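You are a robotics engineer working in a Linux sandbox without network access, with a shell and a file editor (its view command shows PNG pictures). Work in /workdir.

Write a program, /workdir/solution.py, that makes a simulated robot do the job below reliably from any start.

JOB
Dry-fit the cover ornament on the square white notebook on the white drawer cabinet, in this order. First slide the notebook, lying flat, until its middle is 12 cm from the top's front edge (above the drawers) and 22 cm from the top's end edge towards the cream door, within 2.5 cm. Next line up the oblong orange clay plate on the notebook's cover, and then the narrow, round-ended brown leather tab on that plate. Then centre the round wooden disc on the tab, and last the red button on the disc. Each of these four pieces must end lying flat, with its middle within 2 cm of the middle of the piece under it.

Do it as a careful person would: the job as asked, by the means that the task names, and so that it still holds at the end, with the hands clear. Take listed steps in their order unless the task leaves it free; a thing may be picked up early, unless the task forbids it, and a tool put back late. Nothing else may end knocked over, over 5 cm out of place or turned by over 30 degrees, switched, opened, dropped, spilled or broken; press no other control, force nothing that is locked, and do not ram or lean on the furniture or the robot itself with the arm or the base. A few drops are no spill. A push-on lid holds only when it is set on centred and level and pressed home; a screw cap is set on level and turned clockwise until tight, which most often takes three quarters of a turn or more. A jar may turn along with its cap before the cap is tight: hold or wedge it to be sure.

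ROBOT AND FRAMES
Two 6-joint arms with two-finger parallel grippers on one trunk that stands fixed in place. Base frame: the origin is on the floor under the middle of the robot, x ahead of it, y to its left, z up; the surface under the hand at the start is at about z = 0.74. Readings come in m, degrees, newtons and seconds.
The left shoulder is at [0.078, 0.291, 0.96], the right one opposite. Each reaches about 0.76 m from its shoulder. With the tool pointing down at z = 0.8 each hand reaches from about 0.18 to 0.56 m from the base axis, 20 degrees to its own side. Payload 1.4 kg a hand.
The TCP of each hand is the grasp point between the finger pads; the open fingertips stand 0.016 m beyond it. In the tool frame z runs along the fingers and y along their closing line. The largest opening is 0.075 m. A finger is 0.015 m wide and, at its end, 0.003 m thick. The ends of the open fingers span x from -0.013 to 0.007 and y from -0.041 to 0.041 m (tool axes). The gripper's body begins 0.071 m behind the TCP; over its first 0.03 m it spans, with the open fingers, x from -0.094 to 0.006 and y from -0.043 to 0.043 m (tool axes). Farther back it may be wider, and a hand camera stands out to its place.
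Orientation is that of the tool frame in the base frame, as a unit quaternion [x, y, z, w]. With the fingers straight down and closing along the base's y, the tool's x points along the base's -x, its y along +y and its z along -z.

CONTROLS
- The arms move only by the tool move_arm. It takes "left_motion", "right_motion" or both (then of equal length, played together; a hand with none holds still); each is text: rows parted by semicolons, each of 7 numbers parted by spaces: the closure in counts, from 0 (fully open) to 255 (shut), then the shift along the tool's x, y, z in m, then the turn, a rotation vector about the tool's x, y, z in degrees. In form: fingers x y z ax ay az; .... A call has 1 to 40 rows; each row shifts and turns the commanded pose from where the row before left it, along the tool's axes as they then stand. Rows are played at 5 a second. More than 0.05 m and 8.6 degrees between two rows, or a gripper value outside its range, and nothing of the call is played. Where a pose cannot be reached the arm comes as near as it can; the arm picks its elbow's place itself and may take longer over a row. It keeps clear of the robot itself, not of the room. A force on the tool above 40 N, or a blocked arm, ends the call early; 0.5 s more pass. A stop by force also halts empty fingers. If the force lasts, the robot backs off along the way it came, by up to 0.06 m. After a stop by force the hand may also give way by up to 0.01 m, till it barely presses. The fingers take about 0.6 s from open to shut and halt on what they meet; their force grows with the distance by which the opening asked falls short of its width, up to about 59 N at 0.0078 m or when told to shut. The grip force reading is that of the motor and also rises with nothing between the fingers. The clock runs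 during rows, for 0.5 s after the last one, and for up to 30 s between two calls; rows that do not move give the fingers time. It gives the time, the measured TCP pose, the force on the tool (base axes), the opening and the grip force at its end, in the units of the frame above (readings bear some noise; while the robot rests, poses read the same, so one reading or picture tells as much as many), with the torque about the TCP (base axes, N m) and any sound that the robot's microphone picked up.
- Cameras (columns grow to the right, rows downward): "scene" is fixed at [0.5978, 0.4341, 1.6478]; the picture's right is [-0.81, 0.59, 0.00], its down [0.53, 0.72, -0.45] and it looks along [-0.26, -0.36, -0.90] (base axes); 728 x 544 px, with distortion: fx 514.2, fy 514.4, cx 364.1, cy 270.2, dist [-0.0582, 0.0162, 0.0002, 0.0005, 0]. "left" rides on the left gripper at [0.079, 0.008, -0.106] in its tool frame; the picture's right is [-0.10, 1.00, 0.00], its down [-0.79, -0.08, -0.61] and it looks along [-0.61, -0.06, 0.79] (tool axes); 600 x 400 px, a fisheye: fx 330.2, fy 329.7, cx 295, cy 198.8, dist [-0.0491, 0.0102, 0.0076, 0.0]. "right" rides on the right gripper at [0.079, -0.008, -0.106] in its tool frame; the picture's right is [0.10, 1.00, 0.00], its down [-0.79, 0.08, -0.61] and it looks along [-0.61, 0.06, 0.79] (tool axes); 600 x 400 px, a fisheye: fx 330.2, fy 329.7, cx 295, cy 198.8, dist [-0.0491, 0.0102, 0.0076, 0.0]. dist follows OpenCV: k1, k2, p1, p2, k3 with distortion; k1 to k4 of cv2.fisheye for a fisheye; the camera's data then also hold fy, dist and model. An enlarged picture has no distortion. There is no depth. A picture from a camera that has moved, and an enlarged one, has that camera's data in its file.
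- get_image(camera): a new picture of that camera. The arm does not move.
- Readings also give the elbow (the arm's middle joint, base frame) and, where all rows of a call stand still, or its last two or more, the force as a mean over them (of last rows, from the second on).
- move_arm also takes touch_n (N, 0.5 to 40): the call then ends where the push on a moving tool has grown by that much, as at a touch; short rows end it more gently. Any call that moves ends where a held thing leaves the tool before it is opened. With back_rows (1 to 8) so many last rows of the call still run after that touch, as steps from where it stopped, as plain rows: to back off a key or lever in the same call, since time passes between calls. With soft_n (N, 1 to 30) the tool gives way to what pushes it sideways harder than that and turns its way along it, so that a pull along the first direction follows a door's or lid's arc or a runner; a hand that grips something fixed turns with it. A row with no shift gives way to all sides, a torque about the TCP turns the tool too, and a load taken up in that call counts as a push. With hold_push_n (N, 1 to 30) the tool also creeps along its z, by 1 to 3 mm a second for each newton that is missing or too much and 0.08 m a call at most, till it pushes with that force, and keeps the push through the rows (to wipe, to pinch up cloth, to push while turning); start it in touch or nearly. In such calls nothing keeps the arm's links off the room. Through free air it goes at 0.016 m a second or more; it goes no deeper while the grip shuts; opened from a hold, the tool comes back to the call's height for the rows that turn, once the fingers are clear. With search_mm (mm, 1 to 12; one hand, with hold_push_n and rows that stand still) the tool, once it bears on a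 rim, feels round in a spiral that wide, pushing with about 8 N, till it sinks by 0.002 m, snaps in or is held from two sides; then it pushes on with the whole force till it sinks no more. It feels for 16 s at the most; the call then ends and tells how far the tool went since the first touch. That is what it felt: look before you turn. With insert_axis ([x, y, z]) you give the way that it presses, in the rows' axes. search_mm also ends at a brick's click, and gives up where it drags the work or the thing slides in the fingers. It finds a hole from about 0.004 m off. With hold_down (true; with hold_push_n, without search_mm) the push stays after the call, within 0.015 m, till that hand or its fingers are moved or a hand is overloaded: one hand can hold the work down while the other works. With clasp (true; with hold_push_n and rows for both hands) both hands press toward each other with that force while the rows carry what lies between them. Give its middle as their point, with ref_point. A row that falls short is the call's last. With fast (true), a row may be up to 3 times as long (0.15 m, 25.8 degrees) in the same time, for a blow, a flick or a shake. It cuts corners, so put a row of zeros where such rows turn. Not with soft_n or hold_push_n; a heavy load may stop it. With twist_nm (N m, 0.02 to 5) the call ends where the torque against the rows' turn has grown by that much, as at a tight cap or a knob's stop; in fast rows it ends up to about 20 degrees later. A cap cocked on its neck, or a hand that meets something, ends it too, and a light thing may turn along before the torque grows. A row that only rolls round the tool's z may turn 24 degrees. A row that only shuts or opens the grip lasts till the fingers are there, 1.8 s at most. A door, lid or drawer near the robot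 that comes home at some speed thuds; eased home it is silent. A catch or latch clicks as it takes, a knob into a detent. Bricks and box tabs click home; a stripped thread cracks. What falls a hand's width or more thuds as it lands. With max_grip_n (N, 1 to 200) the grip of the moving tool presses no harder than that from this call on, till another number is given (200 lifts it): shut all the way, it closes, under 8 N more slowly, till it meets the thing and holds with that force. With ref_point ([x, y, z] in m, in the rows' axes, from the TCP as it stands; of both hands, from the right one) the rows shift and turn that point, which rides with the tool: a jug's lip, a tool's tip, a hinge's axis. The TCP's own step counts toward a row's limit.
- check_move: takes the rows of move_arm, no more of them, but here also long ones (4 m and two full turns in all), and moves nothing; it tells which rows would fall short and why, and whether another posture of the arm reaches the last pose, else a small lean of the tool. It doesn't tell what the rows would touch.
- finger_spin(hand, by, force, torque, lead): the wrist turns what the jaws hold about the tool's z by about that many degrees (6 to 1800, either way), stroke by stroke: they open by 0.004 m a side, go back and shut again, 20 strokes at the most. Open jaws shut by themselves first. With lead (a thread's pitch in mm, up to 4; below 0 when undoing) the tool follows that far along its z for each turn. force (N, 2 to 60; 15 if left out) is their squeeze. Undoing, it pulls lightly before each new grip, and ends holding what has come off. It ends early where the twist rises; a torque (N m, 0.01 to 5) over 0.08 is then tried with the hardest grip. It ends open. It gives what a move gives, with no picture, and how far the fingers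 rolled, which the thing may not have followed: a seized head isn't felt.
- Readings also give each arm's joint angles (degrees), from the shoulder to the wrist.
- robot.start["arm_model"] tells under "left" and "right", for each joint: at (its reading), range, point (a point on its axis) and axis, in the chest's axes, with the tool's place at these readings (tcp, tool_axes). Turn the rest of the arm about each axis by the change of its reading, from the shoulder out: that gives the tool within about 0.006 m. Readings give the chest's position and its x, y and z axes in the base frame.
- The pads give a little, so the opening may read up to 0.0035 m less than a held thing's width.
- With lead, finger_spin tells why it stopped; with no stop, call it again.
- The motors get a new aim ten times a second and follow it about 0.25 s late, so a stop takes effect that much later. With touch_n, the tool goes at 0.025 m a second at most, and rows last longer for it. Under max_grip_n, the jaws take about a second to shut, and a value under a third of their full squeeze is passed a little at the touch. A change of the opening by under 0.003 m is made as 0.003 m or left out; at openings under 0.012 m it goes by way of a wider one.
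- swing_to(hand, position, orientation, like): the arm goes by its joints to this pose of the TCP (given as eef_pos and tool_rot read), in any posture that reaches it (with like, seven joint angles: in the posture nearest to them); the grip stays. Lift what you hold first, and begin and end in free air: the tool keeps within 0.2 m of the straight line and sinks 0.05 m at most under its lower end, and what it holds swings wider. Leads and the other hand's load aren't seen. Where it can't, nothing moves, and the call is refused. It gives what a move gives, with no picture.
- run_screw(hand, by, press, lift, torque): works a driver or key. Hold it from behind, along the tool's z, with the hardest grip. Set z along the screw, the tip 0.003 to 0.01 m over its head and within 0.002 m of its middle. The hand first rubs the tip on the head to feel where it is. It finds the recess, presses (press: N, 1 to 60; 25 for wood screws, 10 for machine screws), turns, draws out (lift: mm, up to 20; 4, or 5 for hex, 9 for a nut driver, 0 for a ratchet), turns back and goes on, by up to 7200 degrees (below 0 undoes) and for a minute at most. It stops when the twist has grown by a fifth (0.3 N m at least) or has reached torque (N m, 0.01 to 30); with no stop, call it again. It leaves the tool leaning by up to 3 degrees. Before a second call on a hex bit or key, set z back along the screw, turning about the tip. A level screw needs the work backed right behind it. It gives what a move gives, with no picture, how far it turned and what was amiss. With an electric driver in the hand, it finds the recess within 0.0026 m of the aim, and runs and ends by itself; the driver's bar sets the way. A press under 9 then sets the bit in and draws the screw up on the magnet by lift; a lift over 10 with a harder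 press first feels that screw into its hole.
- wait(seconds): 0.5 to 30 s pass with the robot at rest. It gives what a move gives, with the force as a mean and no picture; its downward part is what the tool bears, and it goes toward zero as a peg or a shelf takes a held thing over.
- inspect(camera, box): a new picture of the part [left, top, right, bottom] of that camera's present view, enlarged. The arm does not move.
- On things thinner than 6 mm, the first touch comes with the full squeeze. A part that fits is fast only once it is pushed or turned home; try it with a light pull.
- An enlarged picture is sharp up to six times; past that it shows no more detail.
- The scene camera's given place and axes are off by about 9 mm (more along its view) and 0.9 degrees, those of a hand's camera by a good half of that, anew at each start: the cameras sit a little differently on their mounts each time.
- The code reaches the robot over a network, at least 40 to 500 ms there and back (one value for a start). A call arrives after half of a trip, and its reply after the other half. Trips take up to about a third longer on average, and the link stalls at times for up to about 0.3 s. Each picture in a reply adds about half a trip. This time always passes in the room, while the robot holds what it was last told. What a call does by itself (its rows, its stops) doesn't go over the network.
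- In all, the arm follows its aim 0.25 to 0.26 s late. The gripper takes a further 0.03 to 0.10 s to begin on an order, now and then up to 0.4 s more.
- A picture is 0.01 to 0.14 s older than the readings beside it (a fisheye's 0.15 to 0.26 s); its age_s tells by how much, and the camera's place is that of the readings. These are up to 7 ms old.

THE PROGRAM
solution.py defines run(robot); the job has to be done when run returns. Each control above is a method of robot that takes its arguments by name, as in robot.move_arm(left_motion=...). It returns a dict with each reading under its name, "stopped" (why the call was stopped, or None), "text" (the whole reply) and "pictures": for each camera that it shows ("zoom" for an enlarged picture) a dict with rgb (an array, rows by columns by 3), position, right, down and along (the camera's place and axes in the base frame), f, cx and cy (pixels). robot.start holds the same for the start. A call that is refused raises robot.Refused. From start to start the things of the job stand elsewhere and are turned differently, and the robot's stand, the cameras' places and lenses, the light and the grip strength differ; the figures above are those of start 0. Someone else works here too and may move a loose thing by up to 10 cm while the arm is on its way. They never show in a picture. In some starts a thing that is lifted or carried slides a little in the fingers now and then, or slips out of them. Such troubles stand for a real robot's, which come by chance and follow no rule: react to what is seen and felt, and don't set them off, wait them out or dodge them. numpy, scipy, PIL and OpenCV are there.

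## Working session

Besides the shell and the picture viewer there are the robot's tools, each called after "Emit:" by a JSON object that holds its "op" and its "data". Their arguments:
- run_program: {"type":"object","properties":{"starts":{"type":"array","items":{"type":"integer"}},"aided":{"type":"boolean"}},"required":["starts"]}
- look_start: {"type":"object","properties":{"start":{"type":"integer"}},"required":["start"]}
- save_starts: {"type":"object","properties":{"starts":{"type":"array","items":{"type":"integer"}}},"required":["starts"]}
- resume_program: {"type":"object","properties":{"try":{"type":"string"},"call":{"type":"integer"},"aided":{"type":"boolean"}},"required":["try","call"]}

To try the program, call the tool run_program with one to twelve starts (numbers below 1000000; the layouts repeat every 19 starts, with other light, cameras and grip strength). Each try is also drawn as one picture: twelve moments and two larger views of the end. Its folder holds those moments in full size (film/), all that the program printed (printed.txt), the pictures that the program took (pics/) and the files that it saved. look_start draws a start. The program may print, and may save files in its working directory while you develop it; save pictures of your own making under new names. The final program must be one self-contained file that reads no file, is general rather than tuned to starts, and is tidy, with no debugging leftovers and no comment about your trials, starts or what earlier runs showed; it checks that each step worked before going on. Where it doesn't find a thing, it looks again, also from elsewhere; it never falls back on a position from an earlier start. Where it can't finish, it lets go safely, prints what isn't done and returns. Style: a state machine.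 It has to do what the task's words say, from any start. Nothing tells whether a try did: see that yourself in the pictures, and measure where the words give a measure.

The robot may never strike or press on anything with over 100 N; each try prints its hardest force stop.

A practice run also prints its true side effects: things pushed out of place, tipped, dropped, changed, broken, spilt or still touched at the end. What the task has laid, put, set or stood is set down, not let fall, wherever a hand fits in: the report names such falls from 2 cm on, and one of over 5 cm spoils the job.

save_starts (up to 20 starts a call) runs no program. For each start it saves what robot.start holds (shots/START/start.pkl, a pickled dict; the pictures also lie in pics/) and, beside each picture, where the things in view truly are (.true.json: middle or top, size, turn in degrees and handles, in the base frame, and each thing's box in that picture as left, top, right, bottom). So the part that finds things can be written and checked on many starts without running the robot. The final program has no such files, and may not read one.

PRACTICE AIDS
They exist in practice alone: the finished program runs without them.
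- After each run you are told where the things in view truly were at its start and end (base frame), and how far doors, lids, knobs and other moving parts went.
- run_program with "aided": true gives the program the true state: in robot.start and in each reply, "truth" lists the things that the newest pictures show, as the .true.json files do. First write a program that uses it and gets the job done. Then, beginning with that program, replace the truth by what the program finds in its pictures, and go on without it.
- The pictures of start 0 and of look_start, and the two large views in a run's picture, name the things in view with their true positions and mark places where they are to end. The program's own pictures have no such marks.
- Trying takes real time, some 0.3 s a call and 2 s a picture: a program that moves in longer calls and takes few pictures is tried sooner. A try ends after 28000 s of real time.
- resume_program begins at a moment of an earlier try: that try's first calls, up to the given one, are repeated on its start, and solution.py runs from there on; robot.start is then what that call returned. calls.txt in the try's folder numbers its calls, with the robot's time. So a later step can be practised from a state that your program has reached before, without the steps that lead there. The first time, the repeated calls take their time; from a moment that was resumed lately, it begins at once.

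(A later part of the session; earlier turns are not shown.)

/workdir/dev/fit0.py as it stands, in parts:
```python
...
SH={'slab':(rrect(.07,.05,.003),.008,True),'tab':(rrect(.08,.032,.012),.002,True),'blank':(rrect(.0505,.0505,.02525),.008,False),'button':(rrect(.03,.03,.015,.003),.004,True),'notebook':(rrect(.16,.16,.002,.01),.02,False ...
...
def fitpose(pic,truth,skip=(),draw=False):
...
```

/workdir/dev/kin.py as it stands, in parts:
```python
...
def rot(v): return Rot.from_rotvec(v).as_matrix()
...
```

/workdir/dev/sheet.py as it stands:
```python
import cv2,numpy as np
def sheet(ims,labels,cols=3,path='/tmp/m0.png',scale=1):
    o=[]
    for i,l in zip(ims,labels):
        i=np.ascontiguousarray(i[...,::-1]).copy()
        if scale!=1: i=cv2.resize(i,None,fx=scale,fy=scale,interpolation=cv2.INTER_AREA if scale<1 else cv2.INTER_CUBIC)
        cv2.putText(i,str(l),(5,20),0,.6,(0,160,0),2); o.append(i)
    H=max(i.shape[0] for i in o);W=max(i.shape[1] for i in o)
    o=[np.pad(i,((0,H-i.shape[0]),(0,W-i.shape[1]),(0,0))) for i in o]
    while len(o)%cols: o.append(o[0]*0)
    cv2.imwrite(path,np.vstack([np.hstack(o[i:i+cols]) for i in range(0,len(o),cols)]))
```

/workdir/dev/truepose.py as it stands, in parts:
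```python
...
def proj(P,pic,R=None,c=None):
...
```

Emit:
{"op": "run_program", "data": {"starts": [0,15,17], "aided": true}}

```text
start 0: the program ran to its end; ended at 18 s after 15 calls; force stops 0; side effects: none; picture: runs/005_start0/film.png
truly, at the start (base frame, m): notebook middle [0.512, 0.142, 0.75], turned -180.0 degrees; side cabinet top top [0.512, -0.1, 0.74], turned -90.0 degrees; polymer clay slab middle [0.43, -0.127, 0.744], turned 180.0 degrees; stiff leather tab middle [0.446, -0.191, 0.741], turned 180.0 degrees; wooden magnet blank middle [0.589, -0.128, 0.744], turned -160.0 degrees; coat button middle [0.323, 0.236, 0.742], turned 127.0 degrees; typewriter q key middle [0.423, -0.267, 0.778], slid to -0.0 (shut 0.0, open 0.003); typewriter a key middle [0.408, -0.267, 0.772], slid to -0.0 (shut 0.0, open 0.003); typewriter w key middle [0.419, -0.278, 0.778], slid to -0.0 (shut 0.0, open 0.003); typewriter s key middle [0.403, -0.279, 0.772], slid to -0.0 (shut 0.0, open 0.003); typewriter e key middle [0.414, -0.29, 0.778], slid to -0.0 (shut 0.0, open 0.003); typewriter z key middle [0.389, -0.273, 0.766], slid to -0.0 (shut 0.0, open 0.003); typewriter d key middle [0.398, -0.291, 0.772], slid to -0.0 (shut 0.0, open 0.003); typewriter r key middle [0.409, -0.302, 0.778], slid to -0.0 (shut 0.0, open 0.003); typewriter x key middle [0.385, -0.285, 0.766], slid to -0.0 (shut 0.0, open 0.003); typewriter f key middle [0.393, -0.303, 0.772], slid to -0.0 (shut 0.0, open 0.003)
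truly, at the end (base frame, m): notebook middle [0.512, 0.142, 0.75], turned -180.0 degrees; side cabinet top top [0.512, -0.1, 0.74], turned -90.0 degrees; polymer clay slab middle [0.43, -0.127, 0.744], turned 180.0 degrees; stiff leather tab middle [0.446, -0.191, 0.741], turned 180.0 degrees; wooden magnet blank middle [0.589, -0.128, 0.744], turned -160.0 degrees; coat button middle [0.323, 0.236, 0.742], turned 127.0 degrees; typewriter space bar middle [0.363, -0.304, 0.762], slid to -0.0 (shut 0.0, open 0.003); note card middle [0.454, -0.341, 0.819], turned -112.0 degrees; typewriter carriage middle [0.447, -0.337, 0.794], slid to 0.0 (shut 0.0, open 0.04); toy typewriter middle [0.408, -0.323, 0.769], turned -112.0 degrees; small easel middle [0.587, -0.312, 0.779], turned -150.0 degrees; silk orchid middle [0.621, -0.427, 0.955], turned 180.0 degrees
truly, parts that move: typewriter q key slides from 0 (shut) to 3 (open) mm: -0 at the start, -0 to -0 on the way, -0 at the end; typewriter a key slides from 0 (shut) to 3 (open) mm: -0 at the start, -0 to -0 on the way, -0 at the end; typewriter w key slides from 0 (shut) to 3 (open) mm: -0 at the start, -0 to -0 on the way, -0 at the end; typewriter s key slides from 0 (shut) to 3 (open) mm: -0 at the start, -0 to -0 on the way, -0 at the end; typewriter e key slides from 0 (shut) to 3 (open) mm: -0 at the start, -0 to -0 on the way, -0 at the end; typewriter z key slides from 0 (shut) to 3 (open) mm: -0 at the start, -0 to -0 on the way, -0 at the end; typewriter d key slides from 0 (shut) to 3 (open) mm: -0 at the start, -0 to -0 on the way, -0 at the end; typewriter r key slides from 0 (shut) to 3 (open) mm: -0 at the start, -0 to -0 on the way, -0 at the end
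s1 right t 1.2 cmd [ 0.36  -0.19   0.936] err mm [ 2.9  2.6 -1. ] deg [ 0.3 -0.1  0.5] F [3.6, -0.5, 0.9] gap 0.075 0.2 None []
s2 left t 2.6 cmd [0.36  0.14  0.936] err mm [-3.   0.7  1.7] deg [ 0.1  0.  -0.1] F [-7.2, 3.3, -3.9] gap 0.075 0.0 None []
park right t 4.7 cmd [ 0.28  -0.32   0.946] err mm [ 3.9 -1.1  0.3] deg [-0.2 -0.3 -0.1] F [2.5, 1.0, 0.9] gap 0.075 0.0 None []
s3 left t 7.5 cmd [0.4491 0.0389 0.9259] err mm [-0.8  2.4  2.9] deg [-0.6 -0.1 -0.3] F [-3.2, 2.3, -2.6] gap 0.075 0.1 None []
s4 left t 11.7 cmd [0.42  0.14  0.926] err mm [-1.2 -0.8 -4.9] deg [ 0.4  0.6 -0.1] F [4.5, -2.5, 0.9] gap 0.075 0.0 None []
park left t 15.0 cmd [0.26  0.44  0.946] err mm [ 0.3  0.4 -2.9] deg [0.1 0.2 0.5] F [0.3, -0.4, -0.6] gap 0.075 0.0 None []
s5 right t 18.3 cmd [ 0.4188 -0.0625  0.8958] err mm [ 2.7 -3.1  1.3] deg [ 0.2 -0.3 -0.4] F [-5.2, -3.7, -0.7] gap 0.075 0.1 None []

start 15: the program ran to its end; ended at 22 s after 15 calls; force stops 0; side effects: none; picture: runs/005_start15/film.png
truly, at the start (base frame, m): notebook middle [0.53, 0.04, 0.75], turned 180.0 degrees; side cabinet top top [0.512, -0.2, 0.74], turned -90.0 degrees; polymer clay slab middle [0.346, -0.181, 0.744], turned 180.0 degrees; stiff leather tab middle [0.378, -0.29, 0.741], turned 180.0 degrees; wooden magnet blank middle [0.539, -0.293, 0.744], turned -98.0 degrees; coat button middle [0.372, 0.152, 0.742], turned -70.0 degrees; typewriter a key middle [0.408, -0.367, 0.772], slid to -0.0 (shut 0.0, open 0.003); typewriter z key middle [0.389, -0.373, 0.766], slid to -0.0 (shut 0.0, open 0.003); typewriter q key middle [0.423, -0.367, 0.778], slid to -0.0 (shut 0.0, open 0.003); typewriter s key middle [0.403, -0.379, 0.772], slid to -0.0 (shut 0.0, open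 0.003); typewriter x key middle [0.385, -0.385, 0.766], slid to -0.0 (shut 0.0, open 0.003); typewriter w key middle [0.419, -0.378, 0.778], slid to -0.0 (shut 0.0, open 0.003); typewriter d key middle [0.398, -0.391, 0.772], slid to -0.0 (shut 0.0, open 0.003); typewriter e key middle [0.414, -0.39, 0.778], slid to -0.0 (shut 0.0, open 0.003); typewriter c key middle [0.38, -0.397, 0.766], slid to -0.0 (shut 0.0, open 0.003); typewriter space bar middle [0.363, -0.404, 0.762], slid to -0.0 (shut 0.0, open 0.003)
truly, at the end (base frame, m): notebook middle [0.53, 0.04, 0.75], turned 180.0 degrees; side cabinet top top [0.512, -0.2, 0.74], turned -90.0 degrees; polymer clay slab middle [0.346, -0.181, 0.744], turned 180.0 degrees; stiff leather tab middle [0.378, -0.29, 0.741], turned 180.0 degrees; wooden magnet blank middle [0.539, -0.293, 0.744], turned -98.0 degrees; coat button middle [0.372, 0.152, 0.742], turned -70.0 degrees; typewriter q key middle [0.423, -0.367, 0.778], slid to -0.0 (shut 0.0, open 0.003); typewriter a key middle [0.408, -0.367, 0.772], slid to -0.0 (shut 0.0, open 0.003); typewriter w key middle [0.419, -0.378, 0.778], slid to -0.0 (shut 0.0, open 0.003); typewriter z key middle [0.389, -0.373, 0.766], slid to -0.0 (shut 0.0, open 0.003); typewriter s key middle [0.403, -0.379, 0.772], slid to -0.0 (shut 0.0, open 0.003); typewriter e key middle [0.414, -0.39, 0.778], slid to -0.0 (shut 0.0, open 0.003); typewriter x key middle [0.385, -0.385, 0.766], slid to -0.0 (shut 0.0, open 0.003); typewriter d key middle [0.398, -0.391, 0.772], slid to -0.0 (shut 0.0, open 0.003); typewriter r key middle [0.409, -0.402, 0.778], slid to -0.0 (shut 0.0, open 0.003); typewriter c key middle [0.38, -0.397, 0.766], slid to -0.0 (shut 0.0, open 0.003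)
truly, parts that move: typewriter a key slides from 0 (shut) to 3 (open) mm: -0 at the start, -0 to -0 on the way, -0 at the end; typewriter z key slides from 0 (shut) to 3 (open) mm: -0 at the start, -0 to -0 on the way, -0 at the end; typewriter q key slides from 0 (shut) to 3 (open) mm: -0 at the start, -0 to -0 on the way, -0 at the end; typewriter s key slides from 0 (shut) to 3 (open) mm: -0 at the start, -0 to -0 on the way, -0 at the end; typewriter x key slides from 0 (shut) to 3 (open) mm: -0 at the start, -0 to -0 on the way, -0 at the end; typewriter w key slides from 0 (shut) to 3 (open) mm: -0 at the start, -0 to -0 on the way, -0 at the end; typewriter d key slides from 0 (shut) to 3 (open) mm: -0 at the start, -0 to -0 on the way, -0 at the end; typewriter e key slides from 0 (shut) to 3 (open) mm: -0 at the start, -0 to -0 on the way, -0 at the end
s1 right t 1.4 cmd [ 0.36  -0.19   0.936] err mm [-0.6 -1.7  0.5] deg [-0.1 -0.5  0.1] F [-2.9, -0.9, -0.7] gap 0.0751 0.1 None []
s2 left t 4.5 cmd [0.36  0.14  0.936] err mm [0.2 0.  0.7] deg [-0.5 -0.3 -0.2] F [-3.7, 2.6, -2.0] gap 0.0751 0.1 None []
park right t 6.8 cmd [ 0.28  -0.32   0.946] err mm [ 3.1 -0.4  0.5] deg [-0.2 -0.1 -0.3] F [2.9, 0.7, 0.2] gap 0.0751 0.1 None []
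s3 left t 9.7 cmd [0.4491 0.0389 0.9259] err mm [0.6 1.  3.4] deg [-0.8 -0.3  0.1] F [-6.3, 3.9, -1.9] gap 0.0751 0.0 None []
s4 left t 14.2 cmd [0.42  0.14  0.926] err mm [-0.6 -0.3 -3.3] deg [0.5 0.6 0.3] F [4.2, -2.6, 0.5] gap 0.0751 0.2 None []
park left t 17.7 cmd [0.26  0.44  0.946] err mm [ 0.5  1.  -2.2] deg [ 0.2  0.3 -0.1] F [-0.5, -0.6, -1.0] gap 0.0751 0.0 None []
s5 right t 21.3 cmd [ 0.4188 -0.0625  0.8958] err mm [ 0.3 -1.1  1.7] deg [ 0.2 -0.5 -0.3] F [-5.1, -2.9, -0.6] gap 0.0751 0.1 None []

start 17: the program ran to its end; ended at 23 s after 15 calls; force stops 0; side effects: none; picture: runs/005_start17/film.png
truly, at the start (base frame, m): notebook middle [0.53, 0.04, 0.75], turned 180.0 degrees; side cabinet top top [0.512, -0.2, 0.74], turned -90.0 degrees; polymer clay slab middle [0.465, -0.189, 0.744], turned 180.0 degrees; stiff leather tab middle [0.415, -0.272, 0.741], turned 180.0 degrees; wooden magnet blank middle [0.573, -0.163, 0.744], turned 35.0 degrees; coat button middle [0.366, 0.111, 0.742], turned -43.0 degrees; typewriter a key middle [0.408, -0.367, 0.772], slid to -0.0 (shut 0.0, open 0.003); typewriter q key middle [0.423, -0.367, 0.778], slid to -0.0 (shut 0.0, open 0.003); typewriter z key middle [0.389, -0.373, 0.766], slid to -0.0 (shut 0.0, open 0.003); typewriter s key middle [0.403, -0.379, 0.772], slid to -0.0 (shut 0.0, open 0.003); typewriter w key middle [0.419, -0.378, 0.778], slid to -0.0 (shut 0.0, open 0.003); typewriter x key middle [0.385, -0.385, 0.766], slid to -0.0 (shut 0.0, open 0.003); typewriter d key middle [0.398, -0.391, 0.772], slid to -0.0 (shut 0.0, open 0.003); typewriter e key middle [0.414, -0.39, 0.778], slid to -0.0 (shut 0.0, open 0.003); typewriter c key middle [0.38, -0.397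, 0.766], slid to -0.0 (shut 0.0, open 0.003); typewriter f key middle [0.393, -0.403, 0.772], slid to -0.0 (shut 0.0, open 0.003)
truly, at the end (base frame, m): notebook middle [0.53, 0.04, 0.75], turned 180.0 degrees; side cabinet top top [0.512, -0.2, 0.74], turned -90.0 degrees; polymer clay slab middle [0.465, -0.189, 0.744], turned 180.0 degrees; stiff leather tab middle [0.415, -0.272, 0.741], turned 180.0 degrees; wooden magnet blank middle [0.573, -0.163, 0.744], turned 35.0 degrees; coat button middle [0.366, 0.111, 0.742], turned -43.0 degrees; washi drawer middle [0.456, -0.018, 0.61], slid to 0.0 (shut 0.0, open 0.3); typewriter space bar middle [0.363, -0.404, 0.762], slid to -0.0 (shut 0.0, open 0.003); note card middle [0.454, -0.441, 0.819], turned -112.0 degrees; typewriter carriage middle [0.447, -0.437, 0.794], slid to 0.0 (shut 0.0, open 0.04); toy typewriter middle [0.408, -0.423, 0.769], turned -112.0 degrees; small easel middle [0.587, -0.412, 0.779], turned -150.0 degrees; pens drawer middle [0.456, -0.382, 0.61], slid to 0.0 (shut 0.0, open 0.3)
truly, parts that move: typewriter a key slides from 0 (shut) to 3 (open) mm: -0 at the start, -0 to -0 on the way, -0 at the end; typewriter q key slides from 0 (shut) to 3 (open) mm: -0 at the start, -0 to -0 on the way, -0 at the end; typewriter z key slides from 0 (shut) to 3 (open) mm: -0 at the start, -0 to -0 on the way, -0 at the end; typewriter s key slides from 0 (shut) to 3 (open) mm: -0 at the start, -0 to -0 on the way, -0 at the end; typewriter w key slides from 0 (shut) to 3 (open) mm: -0 at the start, -0 to -0 on the way, -0 at the end; typewriter x key slides from 0 (shut) to 3 (open) mm: -0 at the start, -0 to -0 on the way, -0 at the end; typewriter d key slides from 0 (shut) to 3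 (open) mm: -0 at the start, -0 to -0 on the way, -0 at the end; typewriter e key slides from 0 (shut) to 3 (open) mm: -0 at the start, -0 to -0 on the way, -0 at the end
s1 right t 1.2 cmd [ 0.36  -0.19   0.936] err mm [-1.2 -0.5  0.7] deg [ 0.5 -0.2  0.2] F [-2.9, -1.9, -2.2] gap 0.0749 0.1 None []
s2 left t 4.7 cmd [0.36  0.14  0.936] err mm [-1.5  1.   1.2] deg [-0.1 -0.3 -0.5] F [-3.0, 1.5, -1.0] gap 0.0749 0.1 None []
park right t 7.2 cmd [ 0.28  -0.32   0.946] err mm [3.3 0.6 0.1] deg [-0.1 -0.1  0.2] F [1.7, 1.0, 1.7] gap 0.0749 0.0 None []
s3 left t 10.3 cmd [0.4491 0.0389 0.9259] err mm [0.2 1.  4.1] deg [-0.7 -0.1 -0.3] F [-0.3, 0.3, 0.4] gap 0.0749 0.0 None []
s4 left t 15.1 cmd [0.42  0.14  0.926] err mm [-0.6  0.7 -2.9] deg [0.6 0.5 0.1] F [7.5, -3.9, 1.8] gap 0.0749 0.0 None []
park left t 18.7 cmd [0.26  0.44  0.946] err mm [-0.1  0.5 -1.9] deg [0.  0.6 0.2] F [0.5, -0.3, -0.6] gap 0.0749 0.2 None []
s5 right t 22.5 cmd [ 0.4188 -0.0625  0.8958] err mm [ 1.4 -2.4  3.1] deg [-0.  -0.3 -0.6] F [-5.6, -3.3, -1.7] gap 0.0749 0.0 None []
```

```bash
cd /workdir/dev; python3 - <<'E'
import pickle,glob
from sheet import *
S=[]
for f in sorted(glob.glob('/workdir/runs/00[5-7]*/log.pkl')):
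    L=pickle.load(open(f,'rb'))
    for n,kw,r in L:
        if n in('get_image','inspect') and kw['tag'] in ('s1','s2','s3','s5','zoom'):
            p=list(r['pictures'].values())[0]; im=p['rgb']
            if n=='inspect': print({a:(b if a!='rgb' else b.shape) for a,b in p.items()}); im=cv2.resize(im,(533,400),interpolation=cv2.INTER_AREA)
            S.append((f.split('/')[-2]+kw['tag'],im))
sheet([s[1] for s in S],[s[0] for s in S],5,scale=.66)
E
```

```text
{'position': array([0.5978, 0.4341, 1.6478]), 'right': array([-0.806 ,  0.5919,  0.    ]), 'down': array([ 0.53  ,  0.7218, -0.4452]), 'along': array([-0.2635, -0.3588, -0.8955]), 'f': 1270.2, 'cx': 519.2, 'cy': 162.7, 'age_s': 0.029, 'rgb': (543, 728, 3)}
{'position': array([ 0.6142, -0.7803,  1.5209]), 'right': array([0.9515, 0.3076, 0.    ]), 'down': array([ 0.2261, -0.6992, -0.6782]), 'along': array([-0.2086,  0.6453, -0.7349]), 'f': 1523.2, 'cx': 181.6, 'cy': 418.3, 'age_s': 0.071, 'rgb': (543, 728, 3)}
{'position': array([-0.768 , -1.3966,  2.2233]), 'right': array([ 0.7673, -0.6413,  0.    ]), 'down': array([-0.4083, -0.4885, -0.7711]), 'along': array([ 0.4945,  0.5917, -0.6367]), 'f': 3267.2, 'cx': 352.4, 'cy': 400.9, 'age_s': 0.033, 'rgb': (543, 728, 3)}
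```

View /tmp/m0.png

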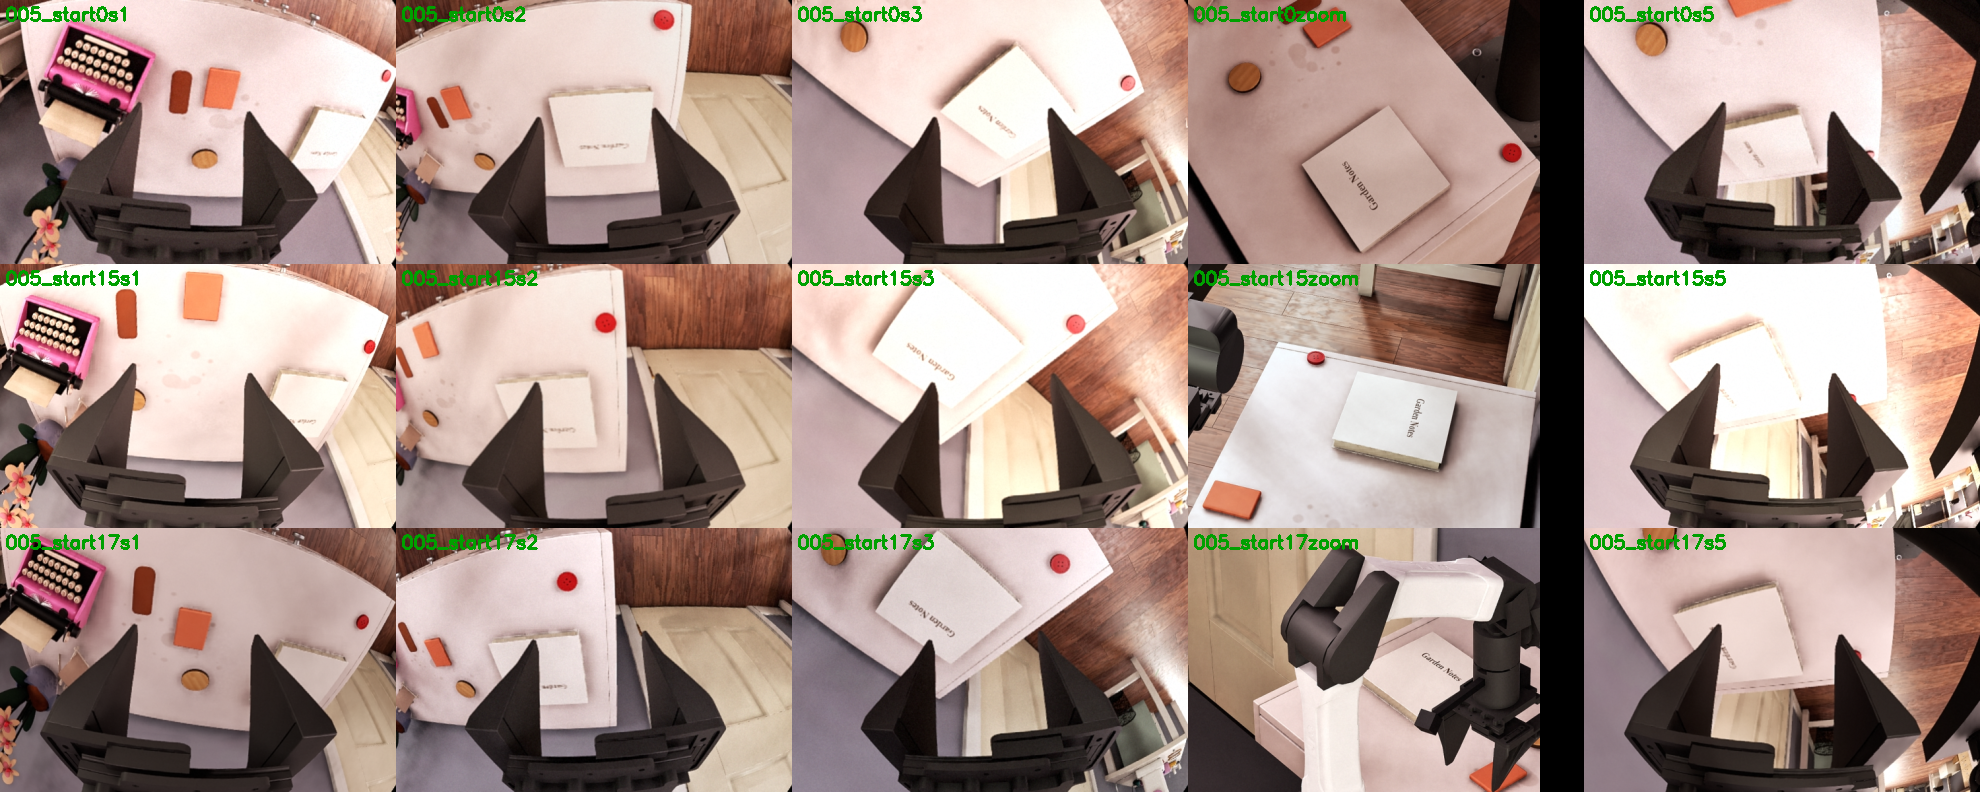

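```bash
cd /workdir/dev; python3 - <<'E'
import pickle,json,cv2
from truepose import *
from sheet import sheet
np.set_printoptions(precision=4,suppress=True,linewidth=200)
def unproj(u,pic):
    x=(u[0]-pic['cx'])/pic['f'];y=(u[1]-pic['cy'])/pic['fy'];d=np.hypot(x,y);k=pic['dist'];th=d
    for i in range(8): th=d/(1+k[0]*th**2+k[1]*th**4+k[2]*th**6)
    return np.array([np.sin(th)*x/d,np.sin(th)*y/d,np.cos(th)])
crops=[];A={'left':[],'right':[]}
for s in range(19):
    d=pickle.load(open(f'/workdir/shots/{s}/start.pkl','rb'))
    for h in ['left','right']:
        pic=d['pictures'][h]; im=pic['rgb']; Rt=Rot.from_quat(d[h+'_tool_rot']).as_matrix(); p=np.array(d[h+'_eef_pos'])
        Rc=np.array([pic['right'],pic['down'],pic['along']]).T
        g=cv2.GaussianBlur(im.astype(np.float32).max(2),(0,0),.7)
        tips=[]
        for sy in (-1,1):
            u=proj(p+Rt@[0,sy*.039,.016],pic); x0,y0=int(u[0])-35,int(u[1])-35
            w=g[y0:y0+90,x0:x0+70]; th=(np.percentile(w,10)+np.percentile(w,90))/2
            n,lab=cv2.connectedComponents((w<th).astype(np.uint8)); l=np.bincount(lab[-1][lab[-1]>0]).argmax() if (lab[-1]>0).any() else 0
            ys,xs=np.nonzero(lab==l); top=ys.min(); t=np.array([xs[ys<top+3].mean()+x0,top+y0]); tips.append(t)
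            if s<6:
                c=cv2.resize(im[y0:y0+90,x0:x0+70],None,fx=2,fy=2,interpolation=cv2.INTER_CUBIC); cv2.circle(c,(int((t[0]-x0)*2),int((t[1]-y0)*2)),2,(0,255,0),-1); cv2.circle(c,(70,70),2,(0,0,255),-1); crops.append(c)
        r=[Rt.T@Rc@unproj(t,pic) for t in tips]; c=Rt.T@(pic['position']-p)
        P=[c+v*(.016-c[2])/v[2] for v in r]
        A[h].append(np.r_[P[0][:2],P[1][:2]]*1000)
for h in A: a=np.array(A[h]); print(h,'median',np.median(a,0).round(1),'mad',(1.48*np.median(abs(a-np.median(a,0)),0)).round(1)); print(' dx',np.sort(a[:,0]-a[:,2]).round(1)); print(' sep',np.sort(a[:,3]-a[:,1]).round(1))
sheet(crops,['']*len(crops),12)
E
python3 - <<'E'
import pickle,json,cv2,glob
from fit0 import *
np.set_printoptions(precision=2,suppress=True,linewidth=200)
S={}
def add(pic,tr,boxes):
    im=pic['rgb'].astype(np.float32)
    lo=im.min(2); sat=1-lo/np.maximum(im.max(2),1)
    G=np.array([[x,y,.74] for x in np.arange(.33,.7,.02) for y in np.arange(-.3,.2,.02)]); u=proj(G,pic).round().astype(int); ok=(u>=0).all(1)&(u<im.shape[1::-1]).all(1); px=im[u[ok,1],u[ok,0]]
    px=px[1-px.min(1)/px.max(1).clip(1)<.3]; px=px[px.sum(1)>=np.percentile(px.sum(1),50)]; W=np.median(px,0)
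    for t in tr:
        n=t['name'].split()[-1]
        if n not in SH or 'box' not in t: continue
        b=t['box']
        if min(b[:2])<3 or b[2]>im.shape[1]-3: continue
        c=np.median(cv2.getRectSubPix(im,(5,5),((b[0]+b[2])/2,(b[1]+b[3])/2)).reshape(-1,3),0)/W
        hsv=cv2.cvtColor(c[None,None].astype(np.float32),cv2.COLOR_RGB2HSV)[0,0]; hsv[0]=(hsv[0]+180)%360-180
        if hsv[2]>.4 or hsv[1]>.4: S.setdefault(n,[]).append(np.r_[hsv,c[1]])
for s in range(19):
    d=pickle.load(open(f'/workdir/shots/{s}/start.pkl','rb'))
    for h in ['left','right','scene']: add(d['pictures'][h],json.load(open(f'/workdir/shots/{s}/pics/000_{h}.true.json'))['things'],1)
for n,v in S.items(): print(n,len(v)); print(np.percentile(np.array(v),[0,5,25,50,75,95,100],axis=0).T)
E
```

```text
left median [  7.6 -36.1   6.   39.1] mad [10.9  9.6  3.   3.1]
 dx [-11.4  -6.3  -3.   -0.8  -0.6  -0.5  -0.2  -0.1  -0.    0.2   0.8   9.3  11.5  11.7  11.8  12.6  13.7  15.2  16.8]
 sep [60.1 65.2 65.3 65.3 65.7 66.4 68.1 68.6 76.5 76.9 77.  78.2 78.3 79.5 79.9 81.4 81.6 83.5 86.1]
right median [ 11.4 -41.6   7.1  39.9] mad [8.8 5.9 5.5 2.1]
 dx [-6.7 -0.6 -0.4 -0.2 -0.1 -0.1  0.1  0.1  0.6  4.3  5.8  6.5  6.6 10.1 10.9 12.  12.  16.4 21.7]
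 sep [75.6 75.8 77.  78.  80.2 80.5 80.8 81.2 82.2 82.9 83.2 83.3 84.6 86.4 86.7 88.9 91.8 91.8 94.6]
notebook 49
[[-178.39 -145.25   67.2   147.42  164.44  174.84  179.36]
 [   0.      0.      0.01    0.01    0.03    0.05    0.09]
 [   0.93    0.95    1.      1.01    1.05    1.08    1.09]
 [   0.93    0.95    1.      1.01    1.05    1.08    1.09]]
slab 44
[[12.41 13.03 14.47 15.51 17.46 20.13 23.71]
 [ 0.47  0.55  0.6   0.63  0.65  0.69  0.71]
 [ 0.85  0.87  0.92  0.95  0.98  1.    1.  ]
 [ 0.38  0.41  0.47  0.51  0.56  0.65  0.68]]
tab 43
[[12.88 13.01 14.04 14.68 14.95 15.85 16.45]
 [ 0.6   0.64  0.7   0.75  0.77  0.8   0.8 ]
 [ 0.5   0.51  0.59  0.64  0.69  0.8   0.83]
 [ 0.19  0.2   0.25  0.27  0.33  0.38  0.43]]
blank 46
[[24.14 26.12 29.1  31.33 33.72 36.49 37.25]
 [ 0.41  0.43  0.5   0.55  0.57  0.63  0.64]
 [ 0.69  0.75  0.81  0.87  0.92  0.99  1.  ]
 [ 0.44  0.48  0.57  0.65  0.72  0.8   0.81]]
button 51
[[-5.17 -3.07 -0.98 -0.66 -0.24  0.73  1.26]
 [ 0.31  0.46  0.77  0.81  0.85  0.88  0.92]
 [ 0.72  0.74  0.83  0.88  0.93  0.98  1.  ]
 [ 0.06  0.09  0.13  0.17  0.21  0.51  0.69]]
```

View /tmp/m0.png

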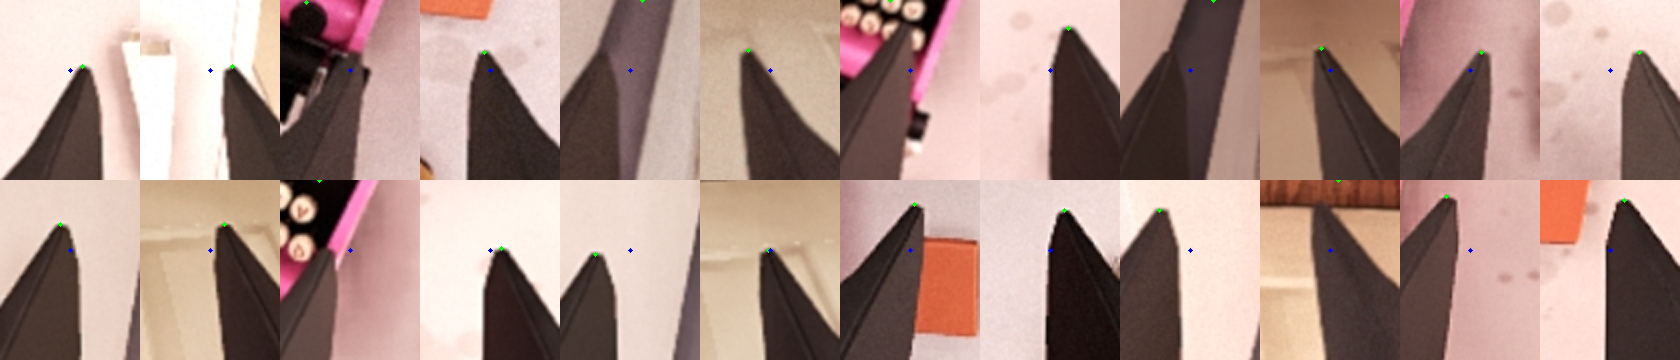

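```bash
cd /workdir/dev; python3 - <<'E'
import pickle,json,cv2,glob
from fit0 import *
np.set_printoptions(precision=1,suppress=True,linewidth=200)
def unproj(u,pic):
    x=(u[0]-pic['cx'])/pic['f'];y=(u[1]-pic['cy'])/pic['fy'];d=np.hypot(x,y);k=pic['dist'];th=d
    for i in range(8): th=d/(1+k[0]*th**2+k[1]*th**4+k[2]*th**6)
    return np.array([np.sin(th)*x/d,np.sin(th)*y/d,np.cos(th)])
L=pickle.load(open('/workdir/runs/003_start0/log.pkl','rb'))
print([r['text'].split('\n')[-1] for n,kw,r in L if n=='move_arm'][12])
L=pickle.load(open('/workdir/runs/004_start1/log.pkl','rb'))
for n,kw,r in L:
    if 'right_eef_pos' in r: d=r
    if n!='get_image' or kw['camera']=='scene': continue
    h=kw['camera'];pic=r['pictures'][h]; im=pic['rgb']; Rt=Rot.from_quat(d[h+'_tool_rot']).as_matrix(); p=np.array(d[h+'_eef_pos']); gap=d[h+'_finger_gap']
    if gap<.04 or d[h+'_finger_force']>5: continue
    Rc=np.array([pic['right'],pic['down'],pic['along']]).T
    g=cv2.resize(cv2.GaussianBlur(im.astype(np.float32).max(2),(0,0),.7),None,fx=3,fy=3); tips=[]
    for sy in (-1,1):
        u=proj(p+Rt@[.005,sy*(gap/2+.002),.016],pic)*3; x0,y0=int(u[0])-75,int(u[1])-75
        w=g[y0:y0+180,x0:x0+150]; th=(np.percentile(w,5)+np.percentile(w,70))/2
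        n,lab=cv2.connectedComponents((w<th).astype(np.uint8)); l=np.bincount(lab[-1][lab[-1]>0]).argmax() if (lab[-1]>0).any() else 0
        ys,xs=np.nonzero(lab==l); top=ys.min(); t=(np.array([xs[ys<top+6].mean()+x0,top+y0])-1)/3; tips.append(t)
    rr=[Rt.T@Rc@unproj(t,pic) for t in tips]; c=Rt.T@(pic['position']-p)
    P=[c+v*(.016-c[2])/v[2] for v in rr]; o=''
    if kw['tag'] in('touch','down tab','down blank'):
        x=fitpose(pic,r['truth'])[0]; cw=pic['position']+x[:3]; z=.76 if h=='left' else .74
        Q=[cw+v*(z-cw[2])/v[2] for v in [rot(x[3:])@Rc@unproj(t,pic) for t in tips]]; o=f'on surface sep-gap {(np.linalg.norm(Q[0]-Q[1])-gap)*1000:.1f} mid-read {((Q[0]+Q[1])/2-p-Rt@[0,0,.016])*1000}'
    print(kw['tag'].ljust(11),h,gap,np.r_[P[0][:2],P[1][:2]]*1000,'sep-gap %.1f'%((P[1][1]-P[0][1]-gap)*1000),o)
V=[]
for f in glob.glob('/workdir/runs/00[345]*/log.pkl'):
    for n,kw,r in pickle.load(open(f,'rb')):
        if n=='get_image' and kw['camera']!='scene':
            im=r['pictures'][kw['camera']]['rgb'].astype(np.float32); W=np.percentile(im[:200].reshape(-1,3),80,axis=0); px=cv2.blur(im,(3,3))[360:390,200:400].reshape(-1,3)/W
            V.append([np.percentile(px.max(1),50),np.percentile(px.max(1),99),np.percentile(px.max(1)-px.min(1),99)])
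print((np.percentile(V,[0,50,90,100],axis=0)*100))
E
```

```text
chest axes: [[1.0, 0.0, 0.0], [0.0, 1.0, 0.0], [0.0, 0.0, 1.0]]
park        right 0.0749 [ 17.7 -39.3  12.3  40.2] sep-gap 4.6 
look        left 0.0749 [  6.  -44.9   5.5  33.4] sep-gap 3.4 
over        left 0.0749 [  7.1 -45.1   6.7  33.5] sep-gap 3.7 
touch       left 0.0749 [  6.6 -44.6   6.2  33. ] sep-gap 2.7 on surface sep-gap 4.2 mid-read [-4.9 -4.8 -0.4]
dragged     left 0.0749 [  6.9 -44.9   6.8  32. ] sep-gap 1.9 
look        left 0.0749 [  5.5 -45.3   5.4  33.4] sep-gap 3.8 
over slab   right 0.0749 [ 12.1 -40.1  12.2  40.6] sep-gap 5.8 
low slab    right 0.0749 [ 12.1 -40.3  12.   40.4] sep-gap 5.8 
down slab   right 0.0749 [ 11.9 -40.3  11.7  40.5] sep-gap 5.9 
left slab   right 0.0624 [ 12.1 -34.2  11.9  33.5] sep-gap 5.4 
over tab    right 0.0554 [ 12.4 -30.3  12.2  30.4] sep-gap 5.3 
low tab     right 0.0554 [ 12.1 -30.4  12.1  30.4] sep-gap 5.4 
down tab    right 0.0554 [ 12.3 -30.6  12.4  30. ] sep-gap 5.2 on surface sep-gap 4.5 mid-read [-4.9  1.4  0.2]
left tab    right 0.0442 [ 12.5 -24.7  12.2  24.2] sep-gap 4.8 
over blank  right 0.0742 [ 13.2 -39.7  12.8  39.6] sep-gap 5.1 
low blank   right 0.0742 [ 11.9 -39.8  11.9  39.9] sep-gap 5.5 
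down blank  right 0.0742 [ 12.1 -39.5  11.8  40. ] sep-gap 5.3 on surface sep-gap 4.1 mid-read [-3.2 -3.1 -2.7]
left blank  right 0.0619 [ 12.2 -33.2  12.   33.9] sep-gap 5.2 
[[ 11.9  20.4   2.6]
 [ 23.4  33.2   6.9]
 [ 31.4  69.9   8.8]
 [ 34.3 100.   17.3]]
```

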